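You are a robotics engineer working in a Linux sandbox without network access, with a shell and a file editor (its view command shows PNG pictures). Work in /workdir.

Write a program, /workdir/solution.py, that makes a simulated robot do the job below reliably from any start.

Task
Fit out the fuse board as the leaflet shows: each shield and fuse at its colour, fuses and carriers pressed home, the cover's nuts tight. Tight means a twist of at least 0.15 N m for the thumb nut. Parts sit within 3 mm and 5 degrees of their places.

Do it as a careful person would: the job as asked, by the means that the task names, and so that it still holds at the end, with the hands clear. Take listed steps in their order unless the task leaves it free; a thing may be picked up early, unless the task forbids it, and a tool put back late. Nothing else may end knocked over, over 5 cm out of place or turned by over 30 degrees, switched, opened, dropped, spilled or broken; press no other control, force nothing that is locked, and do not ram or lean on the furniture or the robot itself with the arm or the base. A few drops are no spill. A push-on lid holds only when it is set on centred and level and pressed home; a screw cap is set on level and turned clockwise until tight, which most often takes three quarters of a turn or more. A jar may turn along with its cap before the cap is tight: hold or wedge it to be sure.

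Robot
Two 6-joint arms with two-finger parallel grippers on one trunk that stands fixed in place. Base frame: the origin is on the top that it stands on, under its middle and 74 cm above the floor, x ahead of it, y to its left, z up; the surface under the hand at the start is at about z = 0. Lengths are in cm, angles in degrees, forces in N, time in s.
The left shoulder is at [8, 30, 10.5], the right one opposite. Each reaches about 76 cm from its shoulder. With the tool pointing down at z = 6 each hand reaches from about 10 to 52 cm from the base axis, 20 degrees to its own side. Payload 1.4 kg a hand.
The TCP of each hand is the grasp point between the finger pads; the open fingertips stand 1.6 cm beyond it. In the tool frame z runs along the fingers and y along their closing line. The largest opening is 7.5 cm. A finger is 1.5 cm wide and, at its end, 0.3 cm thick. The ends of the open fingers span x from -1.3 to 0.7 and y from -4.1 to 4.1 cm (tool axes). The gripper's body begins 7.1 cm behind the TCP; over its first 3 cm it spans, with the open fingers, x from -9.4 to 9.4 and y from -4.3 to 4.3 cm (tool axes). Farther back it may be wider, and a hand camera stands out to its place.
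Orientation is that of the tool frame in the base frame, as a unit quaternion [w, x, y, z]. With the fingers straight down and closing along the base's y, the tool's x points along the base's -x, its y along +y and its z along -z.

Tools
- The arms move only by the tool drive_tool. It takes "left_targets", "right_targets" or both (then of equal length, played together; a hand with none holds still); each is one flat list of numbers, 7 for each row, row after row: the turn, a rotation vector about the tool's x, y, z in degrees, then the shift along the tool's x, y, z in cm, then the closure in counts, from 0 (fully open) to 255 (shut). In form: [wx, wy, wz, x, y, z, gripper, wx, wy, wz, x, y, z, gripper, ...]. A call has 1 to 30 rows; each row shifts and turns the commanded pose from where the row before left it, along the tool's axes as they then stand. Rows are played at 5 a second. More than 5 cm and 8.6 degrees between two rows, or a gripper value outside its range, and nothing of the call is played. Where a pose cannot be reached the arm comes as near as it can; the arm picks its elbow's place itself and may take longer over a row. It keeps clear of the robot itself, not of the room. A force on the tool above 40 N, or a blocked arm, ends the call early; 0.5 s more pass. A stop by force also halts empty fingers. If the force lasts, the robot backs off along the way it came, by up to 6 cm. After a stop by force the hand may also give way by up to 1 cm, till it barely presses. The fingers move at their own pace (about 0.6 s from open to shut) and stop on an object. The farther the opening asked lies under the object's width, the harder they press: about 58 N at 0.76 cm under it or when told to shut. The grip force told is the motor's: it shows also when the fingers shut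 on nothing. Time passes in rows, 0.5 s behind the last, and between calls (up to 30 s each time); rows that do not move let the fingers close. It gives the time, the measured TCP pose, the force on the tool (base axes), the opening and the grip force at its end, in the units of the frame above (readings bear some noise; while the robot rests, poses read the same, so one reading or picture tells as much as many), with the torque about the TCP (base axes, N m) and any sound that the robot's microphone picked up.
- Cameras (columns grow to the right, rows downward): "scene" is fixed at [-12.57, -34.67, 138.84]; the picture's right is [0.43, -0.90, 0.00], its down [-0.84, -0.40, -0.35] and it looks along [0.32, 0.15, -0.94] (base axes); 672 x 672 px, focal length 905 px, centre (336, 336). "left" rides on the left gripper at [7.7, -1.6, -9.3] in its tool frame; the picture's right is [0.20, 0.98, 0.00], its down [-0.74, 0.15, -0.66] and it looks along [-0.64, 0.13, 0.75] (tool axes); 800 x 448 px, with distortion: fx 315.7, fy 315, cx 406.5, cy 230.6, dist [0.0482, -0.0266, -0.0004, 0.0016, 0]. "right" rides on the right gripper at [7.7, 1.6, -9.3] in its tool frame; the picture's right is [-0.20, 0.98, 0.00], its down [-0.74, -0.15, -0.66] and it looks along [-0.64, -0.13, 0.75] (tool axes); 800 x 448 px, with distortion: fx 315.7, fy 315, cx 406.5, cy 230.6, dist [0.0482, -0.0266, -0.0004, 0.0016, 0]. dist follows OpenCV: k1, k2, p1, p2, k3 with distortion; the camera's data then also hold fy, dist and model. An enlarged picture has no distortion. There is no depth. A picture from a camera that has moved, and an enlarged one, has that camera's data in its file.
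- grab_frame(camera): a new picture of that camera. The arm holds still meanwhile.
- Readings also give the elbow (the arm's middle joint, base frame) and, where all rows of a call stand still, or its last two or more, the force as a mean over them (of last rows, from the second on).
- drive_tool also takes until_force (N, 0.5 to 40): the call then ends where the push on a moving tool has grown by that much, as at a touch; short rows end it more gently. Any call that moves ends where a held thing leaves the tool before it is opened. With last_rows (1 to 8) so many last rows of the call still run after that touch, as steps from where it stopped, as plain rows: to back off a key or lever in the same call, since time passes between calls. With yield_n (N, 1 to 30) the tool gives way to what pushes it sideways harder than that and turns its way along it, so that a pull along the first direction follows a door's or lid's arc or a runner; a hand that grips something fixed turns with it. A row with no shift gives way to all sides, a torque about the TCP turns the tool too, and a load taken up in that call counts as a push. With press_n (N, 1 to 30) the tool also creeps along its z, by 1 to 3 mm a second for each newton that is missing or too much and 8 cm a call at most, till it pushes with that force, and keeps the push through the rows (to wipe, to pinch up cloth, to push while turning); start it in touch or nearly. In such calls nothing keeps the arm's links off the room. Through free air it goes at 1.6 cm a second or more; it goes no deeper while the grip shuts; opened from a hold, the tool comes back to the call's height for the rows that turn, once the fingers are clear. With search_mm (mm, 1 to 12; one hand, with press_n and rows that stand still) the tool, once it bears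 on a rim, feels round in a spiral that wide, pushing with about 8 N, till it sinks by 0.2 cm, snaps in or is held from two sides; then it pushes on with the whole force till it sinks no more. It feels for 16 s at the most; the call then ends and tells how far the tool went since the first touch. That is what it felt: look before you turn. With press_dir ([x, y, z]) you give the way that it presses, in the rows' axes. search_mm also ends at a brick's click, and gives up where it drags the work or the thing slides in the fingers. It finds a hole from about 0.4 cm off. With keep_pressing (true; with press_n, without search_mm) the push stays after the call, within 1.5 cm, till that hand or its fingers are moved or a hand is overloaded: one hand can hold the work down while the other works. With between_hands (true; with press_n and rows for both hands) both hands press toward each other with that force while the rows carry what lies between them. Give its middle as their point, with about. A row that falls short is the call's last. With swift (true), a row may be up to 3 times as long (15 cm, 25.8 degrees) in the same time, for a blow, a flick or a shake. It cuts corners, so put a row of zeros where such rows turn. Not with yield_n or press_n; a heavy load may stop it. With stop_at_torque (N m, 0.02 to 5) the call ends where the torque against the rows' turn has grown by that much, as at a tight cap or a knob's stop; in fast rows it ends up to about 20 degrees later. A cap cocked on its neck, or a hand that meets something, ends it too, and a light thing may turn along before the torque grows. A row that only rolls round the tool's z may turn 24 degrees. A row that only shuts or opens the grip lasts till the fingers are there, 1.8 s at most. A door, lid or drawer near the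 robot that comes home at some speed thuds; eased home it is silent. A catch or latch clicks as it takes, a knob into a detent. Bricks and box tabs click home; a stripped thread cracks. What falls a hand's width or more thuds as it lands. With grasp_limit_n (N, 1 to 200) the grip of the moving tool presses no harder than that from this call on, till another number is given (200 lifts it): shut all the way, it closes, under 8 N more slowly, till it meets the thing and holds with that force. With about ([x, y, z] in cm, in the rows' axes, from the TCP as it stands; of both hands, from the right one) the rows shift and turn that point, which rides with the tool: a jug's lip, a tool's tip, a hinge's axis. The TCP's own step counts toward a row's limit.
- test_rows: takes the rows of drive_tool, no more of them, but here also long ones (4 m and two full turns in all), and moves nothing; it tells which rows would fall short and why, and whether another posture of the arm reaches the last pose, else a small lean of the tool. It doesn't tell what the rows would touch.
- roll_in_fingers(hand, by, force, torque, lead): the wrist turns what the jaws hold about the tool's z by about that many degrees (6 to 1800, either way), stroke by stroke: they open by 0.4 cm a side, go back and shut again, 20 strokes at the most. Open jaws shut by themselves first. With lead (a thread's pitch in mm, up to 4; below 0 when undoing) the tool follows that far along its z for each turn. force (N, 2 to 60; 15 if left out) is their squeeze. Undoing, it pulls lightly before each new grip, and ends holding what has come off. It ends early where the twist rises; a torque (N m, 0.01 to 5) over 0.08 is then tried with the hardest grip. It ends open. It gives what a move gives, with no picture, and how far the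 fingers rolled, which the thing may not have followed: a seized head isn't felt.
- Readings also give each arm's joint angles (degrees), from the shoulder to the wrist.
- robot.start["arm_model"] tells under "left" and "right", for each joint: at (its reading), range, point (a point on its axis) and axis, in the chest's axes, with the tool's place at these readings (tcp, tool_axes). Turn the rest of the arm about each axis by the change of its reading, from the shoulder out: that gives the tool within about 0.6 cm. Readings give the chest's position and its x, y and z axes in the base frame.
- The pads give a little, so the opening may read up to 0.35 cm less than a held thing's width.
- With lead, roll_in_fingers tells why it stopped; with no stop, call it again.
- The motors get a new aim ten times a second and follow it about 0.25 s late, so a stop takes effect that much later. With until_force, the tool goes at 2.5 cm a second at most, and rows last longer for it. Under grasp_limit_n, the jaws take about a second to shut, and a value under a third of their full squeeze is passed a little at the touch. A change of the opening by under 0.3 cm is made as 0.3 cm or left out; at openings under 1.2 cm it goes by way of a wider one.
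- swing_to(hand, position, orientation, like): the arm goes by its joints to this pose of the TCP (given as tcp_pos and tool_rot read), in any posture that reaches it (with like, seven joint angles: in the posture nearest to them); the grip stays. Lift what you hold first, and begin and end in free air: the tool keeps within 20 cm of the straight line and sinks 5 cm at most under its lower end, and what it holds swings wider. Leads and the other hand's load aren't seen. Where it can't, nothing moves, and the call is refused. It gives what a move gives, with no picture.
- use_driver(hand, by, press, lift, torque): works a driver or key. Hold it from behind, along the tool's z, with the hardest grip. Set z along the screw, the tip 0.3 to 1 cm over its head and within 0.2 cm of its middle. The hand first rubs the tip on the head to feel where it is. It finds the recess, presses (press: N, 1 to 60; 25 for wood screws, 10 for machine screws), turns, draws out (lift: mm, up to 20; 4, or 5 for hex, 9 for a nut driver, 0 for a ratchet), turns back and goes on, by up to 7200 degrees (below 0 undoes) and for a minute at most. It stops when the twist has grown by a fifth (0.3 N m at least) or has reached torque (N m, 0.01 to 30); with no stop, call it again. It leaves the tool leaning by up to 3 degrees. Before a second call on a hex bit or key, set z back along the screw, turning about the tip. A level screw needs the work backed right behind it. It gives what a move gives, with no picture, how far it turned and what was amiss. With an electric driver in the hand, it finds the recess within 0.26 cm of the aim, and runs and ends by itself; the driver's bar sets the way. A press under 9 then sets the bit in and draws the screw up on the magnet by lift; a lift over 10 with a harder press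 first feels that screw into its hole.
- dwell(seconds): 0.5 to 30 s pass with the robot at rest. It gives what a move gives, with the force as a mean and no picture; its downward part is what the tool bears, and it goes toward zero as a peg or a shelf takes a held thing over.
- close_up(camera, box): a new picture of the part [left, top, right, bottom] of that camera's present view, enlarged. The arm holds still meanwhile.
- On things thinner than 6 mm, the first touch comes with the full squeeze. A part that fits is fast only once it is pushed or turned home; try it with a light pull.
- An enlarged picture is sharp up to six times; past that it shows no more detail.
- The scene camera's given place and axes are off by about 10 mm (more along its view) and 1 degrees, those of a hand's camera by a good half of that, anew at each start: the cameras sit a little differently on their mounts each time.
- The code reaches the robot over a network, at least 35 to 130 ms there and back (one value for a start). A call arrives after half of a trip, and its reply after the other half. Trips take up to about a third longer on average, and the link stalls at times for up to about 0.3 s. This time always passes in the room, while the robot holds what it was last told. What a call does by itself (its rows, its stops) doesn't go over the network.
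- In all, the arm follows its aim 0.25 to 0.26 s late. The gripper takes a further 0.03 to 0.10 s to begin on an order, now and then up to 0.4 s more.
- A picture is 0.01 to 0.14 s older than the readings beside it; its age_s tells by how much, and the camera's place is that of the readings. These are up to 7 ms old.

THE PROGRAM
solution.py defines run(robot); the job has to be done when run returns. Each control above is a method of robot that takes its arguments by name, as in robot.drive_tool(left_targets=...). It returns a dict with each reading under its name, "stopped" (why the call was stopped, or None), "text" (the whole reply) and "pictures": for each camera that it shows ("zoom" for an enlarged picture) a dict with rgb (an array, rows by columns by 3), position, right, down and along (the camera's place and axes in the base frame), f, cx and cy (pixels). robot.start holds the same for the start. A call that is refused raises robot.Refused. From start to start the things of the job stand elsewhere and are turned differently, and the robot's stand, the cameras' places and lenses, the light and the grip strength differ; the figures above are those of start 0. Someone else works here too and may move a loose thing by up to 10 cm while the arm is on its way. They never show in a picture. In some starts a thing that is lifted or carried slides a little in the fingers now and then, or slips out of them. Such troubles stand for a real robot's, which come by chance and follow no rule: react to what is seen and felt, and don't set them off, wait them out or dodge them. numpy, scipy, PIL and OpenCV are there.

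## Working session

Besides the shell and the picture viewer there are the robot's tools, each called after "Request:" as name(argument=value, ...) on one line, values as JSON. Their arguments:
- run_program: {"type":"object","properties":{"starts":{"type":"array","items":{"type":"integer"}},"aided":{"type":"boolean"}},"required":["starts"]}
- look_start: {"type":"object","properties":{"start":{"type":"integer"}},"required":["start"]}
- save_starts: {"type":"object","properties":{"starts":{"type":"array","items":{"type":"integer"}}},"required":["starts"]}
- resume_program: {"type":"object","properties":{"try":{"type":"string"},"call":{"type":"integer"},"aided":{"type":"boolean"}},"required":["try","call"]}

Start 0 reads:
clock: 0.0
left_tcp_pos: [39.47, 29.56, 11.72]
left_tool_rot: [-0.012, 0.0, 1.0, -0.004]
left_ft_force: [-0.9, -0.4, 0.6]
left_wrist_torque: [0.03, 0.01, -0.02]
left_grip_width: 7.5
left_finger_force: 0.1
left_joint angles: [0.5, 25.2, 0.0, 75.7, 80.5, 89.5, 0.5]
left_elbow: [19.32, 29.9, 34.41]
right_tcp_pos: [39.71, -29.57, 12.04]
right_tool_rot: [-0.014, 0.0, 1.0, 0.004]
right_ft_force: [-1.0, -0.3, 0.1]
right_wrist_torque: [0.02, 0.02, 0.02]
right_grip_width: 7.5
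right_finger_force: 0.0
right_joint angles: [0.5, 26.2, 0.0, 73.6, 81.8, 89.6, 0.5]
right_elbow: [19.6, -29.9, 34.19]
chest position: [-0.01, 0.0, 10.51]
chest axes: [[1.0, 0.0, 0.0], [0.0, 1.0, 0.0], [0.0, 0.0, 1.0]]
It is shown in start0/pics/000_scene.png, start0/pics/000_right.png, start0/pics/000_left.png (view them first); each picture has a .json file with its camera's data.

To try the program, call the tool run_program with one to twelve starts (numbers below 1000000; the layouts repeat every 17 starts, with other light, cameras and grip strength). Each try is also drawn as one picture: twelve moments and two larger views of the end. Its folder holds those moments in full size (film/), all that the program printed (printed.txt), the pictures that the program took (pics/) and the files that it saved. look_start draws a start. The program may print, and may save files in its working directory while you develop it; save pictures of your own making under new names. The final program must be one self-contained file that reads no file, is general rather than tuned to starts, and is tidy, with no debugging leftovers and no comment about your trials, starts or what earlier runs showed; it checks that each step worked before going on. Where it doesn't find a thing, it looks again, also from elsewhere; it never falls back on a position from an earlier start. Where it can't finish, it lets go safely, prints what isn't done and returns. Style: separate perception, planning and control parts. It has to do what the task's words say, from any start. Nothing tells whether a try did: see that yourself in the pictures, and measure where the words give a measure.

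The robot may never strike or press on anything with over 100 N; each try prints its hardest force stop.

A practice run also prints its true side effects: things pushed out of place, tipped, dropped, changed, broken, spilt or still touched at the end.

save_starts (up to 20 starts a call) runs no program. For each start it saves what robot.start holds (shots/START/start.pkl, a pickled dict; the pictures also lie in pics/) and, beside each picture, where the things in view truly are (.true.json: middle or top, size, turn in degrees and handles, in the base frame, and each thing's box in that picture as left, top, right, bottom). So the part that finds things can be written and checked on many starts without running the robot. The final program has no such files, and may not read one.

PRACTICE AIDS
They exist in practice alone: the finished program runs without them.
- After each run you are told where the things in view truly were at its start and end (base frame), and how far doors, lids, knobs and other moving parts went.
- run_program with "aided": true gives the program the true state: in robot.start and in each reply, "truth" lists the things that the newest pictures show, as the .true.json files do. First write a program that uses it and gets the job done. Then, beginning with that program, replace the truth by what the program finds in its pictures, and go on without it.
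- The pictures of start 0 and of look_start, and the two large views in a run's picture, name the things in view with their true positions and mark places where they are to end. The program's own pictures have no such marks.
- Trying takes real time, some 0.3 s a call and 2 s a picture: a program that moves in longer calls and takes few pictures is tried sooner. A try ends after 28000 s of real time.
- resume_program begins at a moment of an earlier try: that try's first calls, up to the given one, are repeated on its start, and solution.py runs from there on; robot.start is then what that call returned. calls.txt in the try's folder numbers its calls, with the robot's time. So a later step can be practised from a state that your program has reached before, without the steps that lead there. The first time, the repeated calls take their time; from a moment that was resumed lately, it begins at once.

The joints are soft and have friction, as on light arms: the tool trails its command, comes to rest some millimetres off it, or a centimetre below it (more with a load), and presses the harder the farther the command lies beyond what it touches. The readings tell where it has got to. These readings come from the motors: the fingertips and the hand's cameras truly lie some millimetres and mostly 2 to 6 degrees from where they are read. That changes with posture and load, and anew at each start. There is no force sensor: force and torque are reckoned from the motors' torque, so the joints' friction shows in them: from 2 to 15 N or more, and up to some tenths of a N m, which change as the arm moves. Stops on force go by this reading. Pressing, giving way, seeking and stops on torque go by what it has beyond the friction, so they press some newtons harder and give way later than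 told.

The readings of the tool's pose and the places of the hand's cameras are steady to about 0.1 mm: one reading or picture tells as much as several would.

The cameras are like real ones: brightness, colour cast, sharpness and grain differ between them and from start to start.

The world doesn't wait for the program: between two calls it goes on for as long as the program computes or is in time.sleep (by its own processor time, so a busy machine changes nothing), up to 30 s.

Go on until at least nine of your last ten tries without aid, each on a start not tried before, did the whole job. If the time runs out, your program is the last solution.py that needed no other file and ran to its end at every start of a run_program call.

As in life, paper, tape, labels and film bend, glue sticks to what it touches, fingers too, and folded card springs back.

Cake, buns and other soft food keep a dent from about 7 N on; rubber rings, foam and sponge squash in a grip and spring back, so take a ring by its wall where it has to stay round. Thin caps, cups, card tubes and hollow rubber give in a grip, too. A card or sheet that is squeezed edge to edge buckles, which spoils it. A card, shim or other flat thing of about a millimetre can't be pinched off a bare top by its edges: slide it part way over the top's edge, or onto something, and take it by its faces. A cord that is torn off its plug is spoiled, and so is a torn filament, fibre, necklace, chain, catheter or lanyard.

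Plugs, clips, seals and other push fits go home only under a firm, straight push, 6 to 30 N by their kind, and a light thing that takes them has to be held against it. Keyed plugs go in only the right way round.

```bash
cd /workdir; ls -laR . | head -50; cat start0/pics/*.json; nproc; free -g; python3 -V
```

```text
.:
total 16
drwxr-xr-x  4 agent agent 4096 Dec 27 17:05 .
drwxr-xr-x 22 root  root  4096 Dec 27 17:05 ..
drwxr-xr-x  2 agent agent 4096 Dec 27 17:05 pics
drwxr-xr-x  3 agent agent 4096 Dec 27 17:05 start0

./pics:
total 8
drwxr-xr-x 2 agent agent 4096 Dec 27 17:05 .
drwxr-xr-x 4 agent agent 4096 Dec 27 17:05 ..

./start0:
total 12
drwxr-xr-x 3 agent agent 4096 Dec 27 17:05 .
drwxr-xr-x 4 agent agent 4096 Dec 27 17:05 ..
drwxr-xr-x 2 agent agent 4096 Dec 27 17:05 pics

./start0/pics:
total 1656
drwxr-xr-x 2 agent agent   4096 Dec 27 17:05 .
drwxr-xr-x 3 agent agent   4096 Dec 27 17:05 ..
-rw-r--r-- 1 agent agent    274 Jan  1  1970 000_left.json
-rw-r--r-- 1 agent agent 496891 Jan  1  1970 000_left.png
-rw-r--r-- 1 agent agent    275 Jan  1  1970 000_right.json
-rw-r--r-- 1 agent agent 520858 Jan  1  1970 000_right.png
-rw-r--r-- 1 agent agent    197 Jan  1  1970 000_scene.json
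-rw-r--r-- 1 agent agent 649100 Jan  1  1970 000_scene.png
{"position": [31.94, 27.95, 21.17], "right": [-0.2033, 0.9791, -0.0014], "down": [0.7528, 0.1572, 0.6392], "along": [0.6262, 0.1288, -0.769], "f": 315.7, "cx": 406.5, "cy": 230.6, "fy": 315.0, "dist": [0.0482, -0.0266, -0.0004, 0.0016, 0], "model": "radial", "age_s": 0.048}{"position": [32.29, -27.98, 21.69], "right": [0.2034, 0.9791, 0.0026], "down": [0.7554, -0.1586, 0.6358], "along": [0.623, -0.1273, -0.7718], "f": 315.7, "cx": 406.5, "cy": 230.6, "fy": 315.0, "dist": [0.0482, -0.0266, -0.0004, 0.0016, 0], "model": "radial", "age_s": 0.044}{"position": [-12.57, -34.67, 138.84], "right": [0.4317, -0.902, 0.0], "down": [-0.8444, -0.4041, -0.3516], "along": [0.3171, 0.1518, -0.9362], "f": 904.8, "cx": 336.0, "cy": 336.0, "age_s": 0.061}2
               total        used        free      shared  buff/cache   available
Mem:               3           0           3           0           0           3
Swap:              0           0           0
Python 3.13.15
```

View /workdir/start0/pics/000_scene.png

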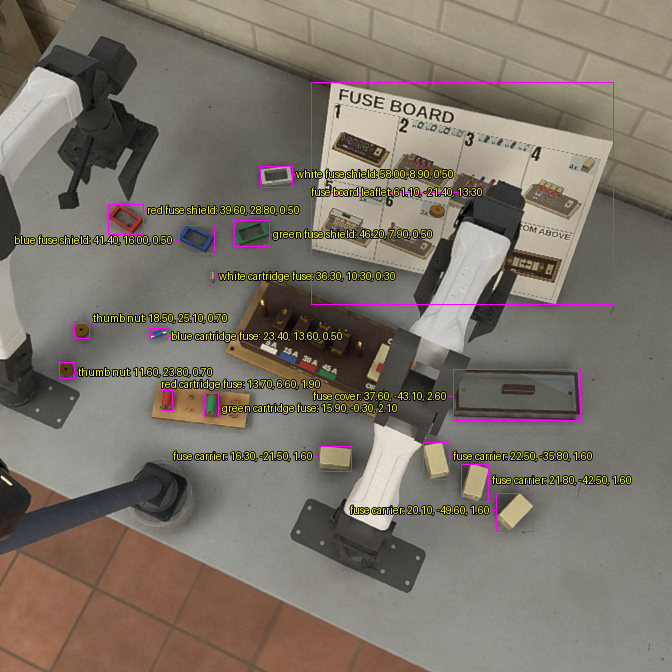

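View /workdir/start0/pics/000_right.png

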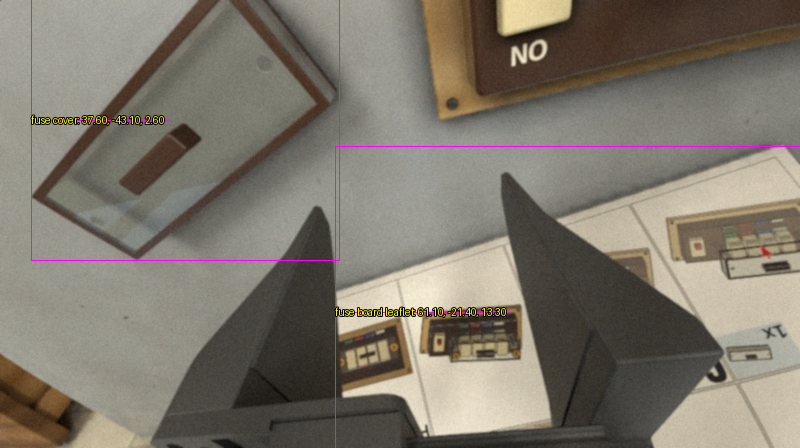

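View /workdir/start0/pics/000_left.png

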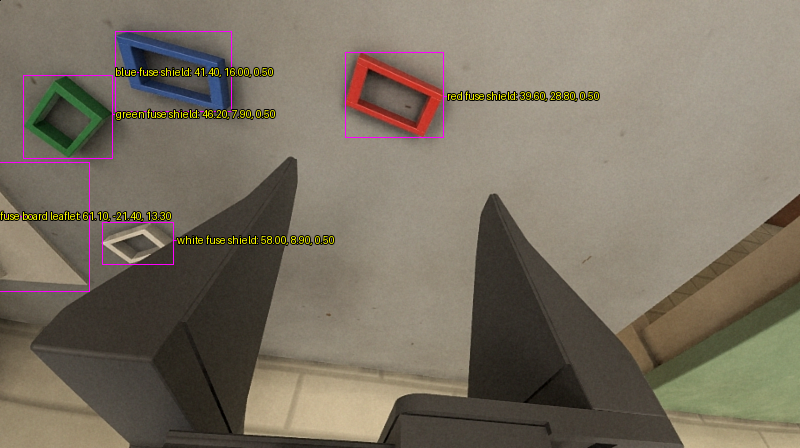

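Request:
save_starts(starts=[0,1,2,3,4,5,6,7,8,9,10,11,12,13,14,15,16])

```text
shots/0: start.pkl, pics/000_scene.true.json, pics/000_right.true.json, pics/000_left.true.json
shots/1: start.pkl, pics/000_scene.true.json, pics/000_right.true.json, pics/000_left.true.json
shots/2: start.pkl, pics/000_scene.true.json, pics/000_right.true.json, pics/000_left.true.json
shots/3: start.pkl, pics/000_scene.true.json, pics/000_right.true.json, pics/000_left.true.json
shots/4: start.pkl, pics/000_scene.true.json, pics/000_right.true.json, pics/000_left.true.json
shots/5: start.pkl, pics/000_scene.true.json, pics/000_right.true.json, pics/000_left.true.json
shots/6: start.pkl, pics/000_scene.true.json, pics/000_right.true.json, pics/000_left.true.json
shots/7: start.pkl, pics/000_scene.true.json, pics/000_right.true.json, pics/000_left.true.json
shots/8: start.pkl, pics/000_scene.true.json, pics/000_right.true.json, pics/000_left.true.json
shots/9: start.pkl, pics/000_scene.true.json, pics/000_right.true.json, pics/000_left.true.json
shots/10: start.pkl, pics/000_scene.true.json, pics/000_right.true.json, pics/000_left.true.json
shots/11: start.pkl, pics/000_scene.true.json, pics/000_right.true.json, pics/000_left.true.json
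shots/12: start.pkl, pics/000_scene.true.json, pics/000_right.true.json, pics/000_left.true.json
shots/13: start.pkl, pics/000_scene.true.json, pics/000_right.true.json, pics/000_left.true.json
shots/14: start.pkl, pics/000_scene.true.json, pics/000_right.true.json, pics/000_left.true.json
shots/15: start.pkl, pics/000_scene.true.json, pics/000_right.true.json, pics/000_left.true.json
shots/16: start.pkl, pics/000_scene.true.json, pics/000_right.true.json, pics/000_left.true.json
```

```bash
cd /workdir; ls -R shots | head -30; cat shots/0/pics/*scene*.true.json; python3 -c "
import pickle
d=pickle.load(open('shots/0/start.pkl','rb'))
for k,v in d.items():
    if k!='pictures': print(k,':',v)
for k,v in d['pictures'].items(): print(k,{a:(b if a!='rgb' else b.shape) for a,b in v.items()})
"; pip list 2>/dev/null
```

```text
shots:
0
1
10
11
12
13
14
15
16
2
3
4
5
6
7
8
9

shots/0:
pics
start.pkl

shots/0/pics:
000_left.json
000_left.png
000_left.true.json
000_right.json
000_right.png
000_right.true.json
{"time_s": 0.0, "things": [{"name": "white fuse shield", "centre": [58.0, 8.9, 0.5], "size": [2.9, 5.3, 1.0], "yaw": -147.0, "tilt": 0, "foot_top_z": [0.0, 1.0], "box": [260, 166, 292, 187]}, {"name": "blue fuse shield", "centre": [41.4, 16.0, 0.5], "size": [2.9, 5.3, 1.0], "yaw": 178.0, "tilt": 0, "foot_top_z": [0.0, 1.0], "box": [179, 225, 214, 253]}, {"name": "red fuse shield", "centre": [39.6, 28.8, 0.5], "size": [2.9, 5.3, 1.0], "yaw": -10.0, "tilt": 0, "foot_top_z": [0.0, 1.0], "box": [108, 204, 143, 234]}, {"name": "green fuse shield", "centre": [46.2, 7.9, 0.5], "size": [2.9, 5.3, 1.0], "yaw": -134.0, "tilt": 0, "foot_top_z": [0.0, 1.0], "box": [234, 220, 269, 246]}, {"name": "fuse cover", "centre": [37.6, -43.1, 2.6], "size": [19.2, 6.8, 5.2], "yaw": -67.0, "tilt":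 0, "foot_top_z": [0.0, 5.2], "box": [453, 369, 580, 420]}, {"name": "white cartridge fuse", "centre": [36.3, 10.3, 0.3], "size": [0.6, 2.3, 0.6], "yaw": -61.0, "tilt": 0, "foot_top_z": [0.0, 0.6], "box": [211, 269, 215, 283]}, {"name": "blue cartridge fuse", "centre": [23.4, 13.6, 0.5], "size": [1.0, 2.6, 1.0], "yaw": 46.0, "tilt": 0, "foot_top_z": [0.0, 1.0], "box": [150, 328, 167, 339]}, {"name": "red cartridge fuse", "centre": [13.7, 6.6, 1.9], "size": [1.3, 2.9, 1.2], "yaw": -72.0, "tilt": 0, "foot_top_z": [1.3, 2.5], "box": [161, 390, 172, 410]}, {"name": "green cartridge fuse", "centre": [15.9, -0.3, 2.1], "size": [1.7, 3.5, 1.6], "yaw": -72.0, "tilt": 0, "foot_top_z": [1.3, 2.9], "box": [204, 393, 218, 417]}, {"name": "fuse carrier", "centre": [16.3, -21.5, 1.6], "size": [2.7, 4.6, 3.2], "yaw": -162.0, "tilt": 0, "foot_top_z": [0.0, 3.3], "box": [319, 446, 351, 471]}, {"name": "fuse carrier", "centre": [22.5, -35.8, 1.6], "size": [2.7, 4.6, 3.2], "yaw": -54.0, "tilt": 0, "foot_top_z": [0.0, 3.3], "box": [423, 442, 449, 479]}, {"name": "fuse carrier", "centre": [21.8, -42.5, 1.6], "size": [2.7, 4.6, 3.2], "yaw": 97.0, "tilt": 0, "foot_top_z": [0.0, 3.3], "box": [461, 464, 488, 501]}, {"name": "fuse carrier", "centre": [20.1, -49.6, 1.6], "size": [2.7, 4.6, 3.2], "yaw": -111.0, "tilt": 0, "foot_top_z": [0.0, 3.3], "box": [496, 493, 533, 531]}, {"name": "thumb nut", "centre": [18.5, 25.1, 0.7], "size": [2.1, 2.1, 1.4], "yaw": 136.0, "tilt": 0, "foot_top_z": [0.0, 1.4], "box": [74, 323, 89, 338]}, {"name": "thumb nut", "centre": [11.6, 23.8, 0.7], "size": [2.1, 2.1, 1.4], "yaw": -113.0, "tilt": 0, "foot_top_z": [0.0, 1.4], "box": [59, 362, 74, 378]}, {"name": "fuse board leaflet", "centre": [61.1, -21.4, 13.3], "size": [42.0, 19.3, 26.5], "yaw": -80.0, "tilt": 0, "foot_top_z":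 [0.0, 26.5], "box": [311, 82, 613, 304]}]}stopped : None
text : clock: 0.0
left_tcp_pos: [39.47, 29.56, 11.72]
left_tool_rot: [-0.012, 0.0, 1.0, -0.004]
left_ft_force: [-0.9, -0.4, 0.6]
left_wrist_torque: [0.03, 0.01, -0.02]
left_grip_width: 7.5
left_finger_force: 0.1
left_joint angles: [0.5, 25.2, 0.0, 75.7, 80.5, 89.5, 0.5]
left_elbow: [19.32, 29.9, 34.41]
right_tcp_pos: [39.71, -29.57, 12.04]
right_tool_rot: [-0.014, 0.0, 1.0, 0.004]
right_ft_force: [-1.0, -0.3, 0.1]
right_wrist_torque: [0.02, 0.02, 0.02]
right_grip_width: 7.5
right_finger_force: 0.0
right_joint angles: [0.5, 26.2, 0.0, 73.6, 81.8, 89.6, 0.5]
right_elbow: [19.6, -29.9, 34.19]
chest position: [-0.01, 0.0, 10.51]
chest axes: [[1.0, 0.0, 0.0], [0.0, 1.0, 0.0], [0.0, 0.0, 1.0]]
clock : 0.0
left_tcp_pos : [39.47, 29.56, 11.72]
left_tool_rot : [-0.012, 0.0, 1.0, -0.004]
left_ft_force : [-0.9, -0.4, 0.6]
left_wrist_torque : [0.03, 0.01, -0.02]
left_grip_width : 7.5
left_finger_force : 0.1
left_joint angles : [0.5, 25.2, 0.0, 75.7, 80.5, 89.5, 0.5]
left_elbow : [19.32, 29.9, 34.41]
right_tcp_pos : [39.71, -29.57, 12.04]
right_tool_rot : [-0.014, 0.0, 1.0, 0.004]
right_ft_force : [-1.0, -0.3, 0.1]
right_wrist_torque : [0.02, 0.02, 0.02]
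right_grip_width : 7.5
right_finger_force : 0.0
right_joint angles : [0.5, 26.2, 0.0, 73.6, 81.8, 89.6, 0.5]
right_elbow : [19.6, -29.9, 34.19]
chest position : [-0.01, 0.0, 10.51]
chest axes : [[1.0, 0.0, 0.0], [0.0, 1.0, 0.0], [0.0, 0.0, 1.0]]
arm_model : {'left': {'at': [0.48, 25.23, 0.0, 75.66, 80.49, 89.55, 0.52], 'range': [[-148.0, 173.0], [-88.0, 118.0], [0.0, 0.0], [2.0, 175.0], [-88.0, 88.0], [2.0, 178.0], [-118.0, 118.0]], 'point': [[6.0, 30.0, -4.09], [8.0, 29.98, 0.0], [8.0, 29.98, 0.0], [19.25, 29.89, 23.89], [44.44, 29.68, 25.15], [48.21, 29.65, 17.65], [44.18, 29.65, 14.22]], 'axis': [[0.0, 0.0, -1.0], [0.0084, 1.0, 0.0], [0.0, 0.0, 0.0], [0.0084, 1.0, 0.0], [0.0084, 1.0, 0.0], [0.9997, -0.0084, -0.0242], [0.0243, 0.0077, 0.9997]], 'slides': [False, False, False, False, False, False, False], 'tcp': [39.46, 29.55, 1.23], 'tool_axes': [[-0.9997, -0.0006, 0.0243], [-0.0008, 1.0, -0.0077], [-0.0243, -0.0077, -0.9997]]}, 'right': {'at': [0.48, 26.17, 0.0, 73.63, 81.82, 89.63, 0.47], 'range': [[-148.0, 173.0], [-88.0, 118.0], [0.0, 0.0], [2.0, 175.0], [-88.0, 88.0], [2.0, 178.0], [-118.0, 118.0]], 'point': [[6.0, -30.0, -4.09], [8.0, -29.98, 0.0], [8.0, -29.98, 0.0], [19.64, -29.88, 23.7], [44.8, -29.67, 25.44], [48.54, -29.64, 17.93], [44.5, -29.65, 14.51]], 'axis': [[0.0, 0.0, 1.0], [-0.0084, 1.0, 0.0], [0.0, 0.0, 0.0], [-0.0084, 1.0, 0.0], [-0.0084, 1.0, 0.0], [-0.9996, -0.0084, 0.0282], [-0.0283, 0.0063, -0.9996]], 'slides': [False, False, False, False, False, False, False], 'tcp': [39.73, -29.57, 1.54], 'tool_axes': [[-0.9996, -0.0002, 0.0283], [0.0, 1.0, 0.0063], [-0.0283, 0.0063, -0.9996]]}}
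scene {'position': array([-12.57, -34.67, 138.84]), 'right': array([ 0.4317, -0.902 ,  0.    ]), 'down': array([-0.8444, -0.4041, -0.3516]), 'along': array([ 0.3171,  0.1518, -0.9362]), 'f': 904.8, 'cx': 336.0, 'cy': 336.0, 'age_s': 0.061, 'rgb': (672, 672, 3)}
right {'position': array([ 32.29, -27.98,  21.69]), 'right': array([0.2034, 0.9791, 0.0026]), 'down': array([ 0.7554, -0.1586,  0.6358]), 'along': array([ 0.623 , -0.1273, -0.7718]), 'f': 315.7, 'cx': 406.5, 'cy': 230.6, 'fy': 315.0, 'dist': array([ 0.0482, -0.0266, -0.0004,  0.0016,  0.    ]), 'model': 'radial', 'age_s': 0.044, 'rgb': (448, 800, 3)}
left {'position': array([31.94, 27.95, 21.17]), 'right': array([-0.2033,  0.9791, -0.0014]), 'down': array([0.7528, 0.1572, 0.6392]), 'along': array([ 0.6262,  0.1288, -0.769 ]), 'f': 315.7, 'cx': 406.5, 'cy': 230.6, 'fy': 315.0, 'dist': array([ 0.0482, -0.0266, -0.0004,  0.0016,  0.    ]), 'model': 'radial', 'age_s': 0.048, 'rgb': (448, 800, 3)}
```

```bash
cd /workdir; python3 -c "
import cv2, numpy as np, scipy, PIL
print(cv2.__version__, np.__version__, scipy.__version__, PIL.__version__)
import pickle
ims=[]
for s in range(17):
    d=pickle.load(open(f'shots/{s}/start.pkl','rb'))
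    im=d['pictures']['scene']['rgb'].copy()
    cv2.putText(im,str(s),(10,40),0,1.4,(255,0,0),3)
    ims.append(im)
    print(s,d['pictures']['scene']['position'],d['pictures']['scene']['f'],d['left_tcp_pos'],d['right_tcp_pos'],d['arm_model']['left']['point'][0],d['arm_model']['right']['point'][0], d['pictures']['left']['f'])
ims.append(ims[0]*0)
import os
os.makedirs('v',exist_ok=True)
for k in range(3):
    g=np.vstack([np.hstack(ims[6*k:6*k+3]),np.hstack(ims[6*k+3:6*k+6])])
    cv2.imwrite(f'v/grid{k}.png',g[...,::-1])
"; which gcc g++; python3 -c "import matplotlib" ; python3 -c "import torch"; python3 -c "import mujoco"
```

```text
4.12.0 2.3.5 1.16.1 12.3.0
0 [-12.57 -34.67 138.84] 904.8 [39.47, 29.56, 11.72] [39.71, -29.57, 12.04] [6.0, 30.0, -4.09] [6.0, -30.0, -4.09] 315.7
1 [-73.67  50.15  89.32] 855.2 [39.64, 29.61, 11.51] [39.78, -29.64, 12.08] [6.0, 30.0, -4.09] [6.0, -30.0, -4.09] 315.7
2 [ -1.37   4.41 110.34] 806.4 [39.81, 29.56, 11.46] [39.76, -29.57, 12.05] [6.0, 30.0, -4.09] [6.0, -30.0, -4.09] 315.7
3 [-20.32 -20.98 149.95] 883.2 [39.7, 29.54, 11.51] [39.74, -29.64, 12.07] [6.0, 30.0, -4.09] [6.0, -30.0, -4.09] 315.7
4 [ -1.07  13.86 107.41] 843.1 [39.8, 29.6, 11.42] [39.85, -29.6, 12.04] [6.0, 30.0, -4.09] [6.0, -30.0, -4.09] 315.7
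5 [-15.02 -12.65 114.28] 606.9 [39.57, 29.58, 11.53] [39.73, -29.59, 12.07] [6.0, 30.0, -4.09] [6.0, -30.0, -4.09] 315.7
6 [  4.75   5.89 107.83] 691.0 [39.63, 29.64, 11.53] [39.74, -29.6, 12.04] [6.0, 30.0, -4.09] [6.0, -30.0, -4.09] 315.7
7 [-19.94 -42.08 147.  ] 840.4 [39.76, 29.55, 11.49] [39.78, -29.55, 12.06] [6.0, 30.0, -4.09] [6.0, -30.0, -4.09] 315.7
8 [ -8.1  -40.75 142.47] 909.1 [39.64, 29.58, 11.5] [39.68, -29.55, 12.08] [6.0, 30.0, -4.09] [6.0, -30.0, -4.09] 315.7
9 [-26.78  82.5   40.79] 692.9 [21.23, 51.73, 11.8] [39.58, -29.59, 12.45] [6.0, 30.0, -4.09] [6.0, -30.0, -4.09] 315.7
10 [ -10.   -141.4    86.51] 923.2 [39.54, 29.58, 11.58] [39.67, -29.62, 12.17] [6.0, 30.0, -4.09] [6.0, -30.0, -4.09] 315.7
11 [-17.24  59.99 147.86] 923.2 [18.82, 62.79, 10.81] [39.75, -29.61, 12.25] [6.0, 30.0, -4.09] [6.0, -30.0, -4.09] 315.7
12 [  8.65 -13.69 113.29] 789.2 [39.73, 29.67, 11.5] [39.71, -29.63, 12.08] [6.0, 30.0, -4.09] [6.0, -30.0, -4.09] 315.7
13 [ -5.74  -3.54 151.19] 808.4 [39.77, 29.58, 11.51] [39.72, -29.63, 12.06] [6.0, 30.0, -4.09] [6.0, -30.0, -4.09] 315.7
14 [ -7.84  41.34 142.97] 923.2 [18.81, 62.81, 11.34] [39.68, -29.59, 12.14] [6.0, 30.0, -4.09] [6.0, -30.0, -4.09] 315.7
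15 [  2.41  24.39 123.14] 592.9 [18.85, 62.84, 11.33] [39.79, -29.66, 12.07] [6.0, 30.0, -4.09] [6.0, -30.0, -4.09] 315.7
16 [-8.23 49.86 94.26] 674.6 [39.71, 29.58, 11.16] [39.85, -29.62, 12.04] [6.0, 30.0, -4.09] [6.0, -30.0, -4.09] 315.7which: no gcc in (/usr/local/sbin:/usr/local/bin:/usr/sbin:/usr/bin:/sbin:/bin)
which: no g++ in (/usr/local/sbin:/usr/local/bin:/usr/sbin:/usr/bin:/sbin:/bin)
Traceback (most recent call last):
  File "<string>", line 1, in <module>
    import matplotlib
ModuleNotFoundError: No module named 'matplotlib'
Traceback (most recent call last):
  File "<string>", line 1, in <module>
    import torch
ModuleNotFoundError: No module named 'torch'
```

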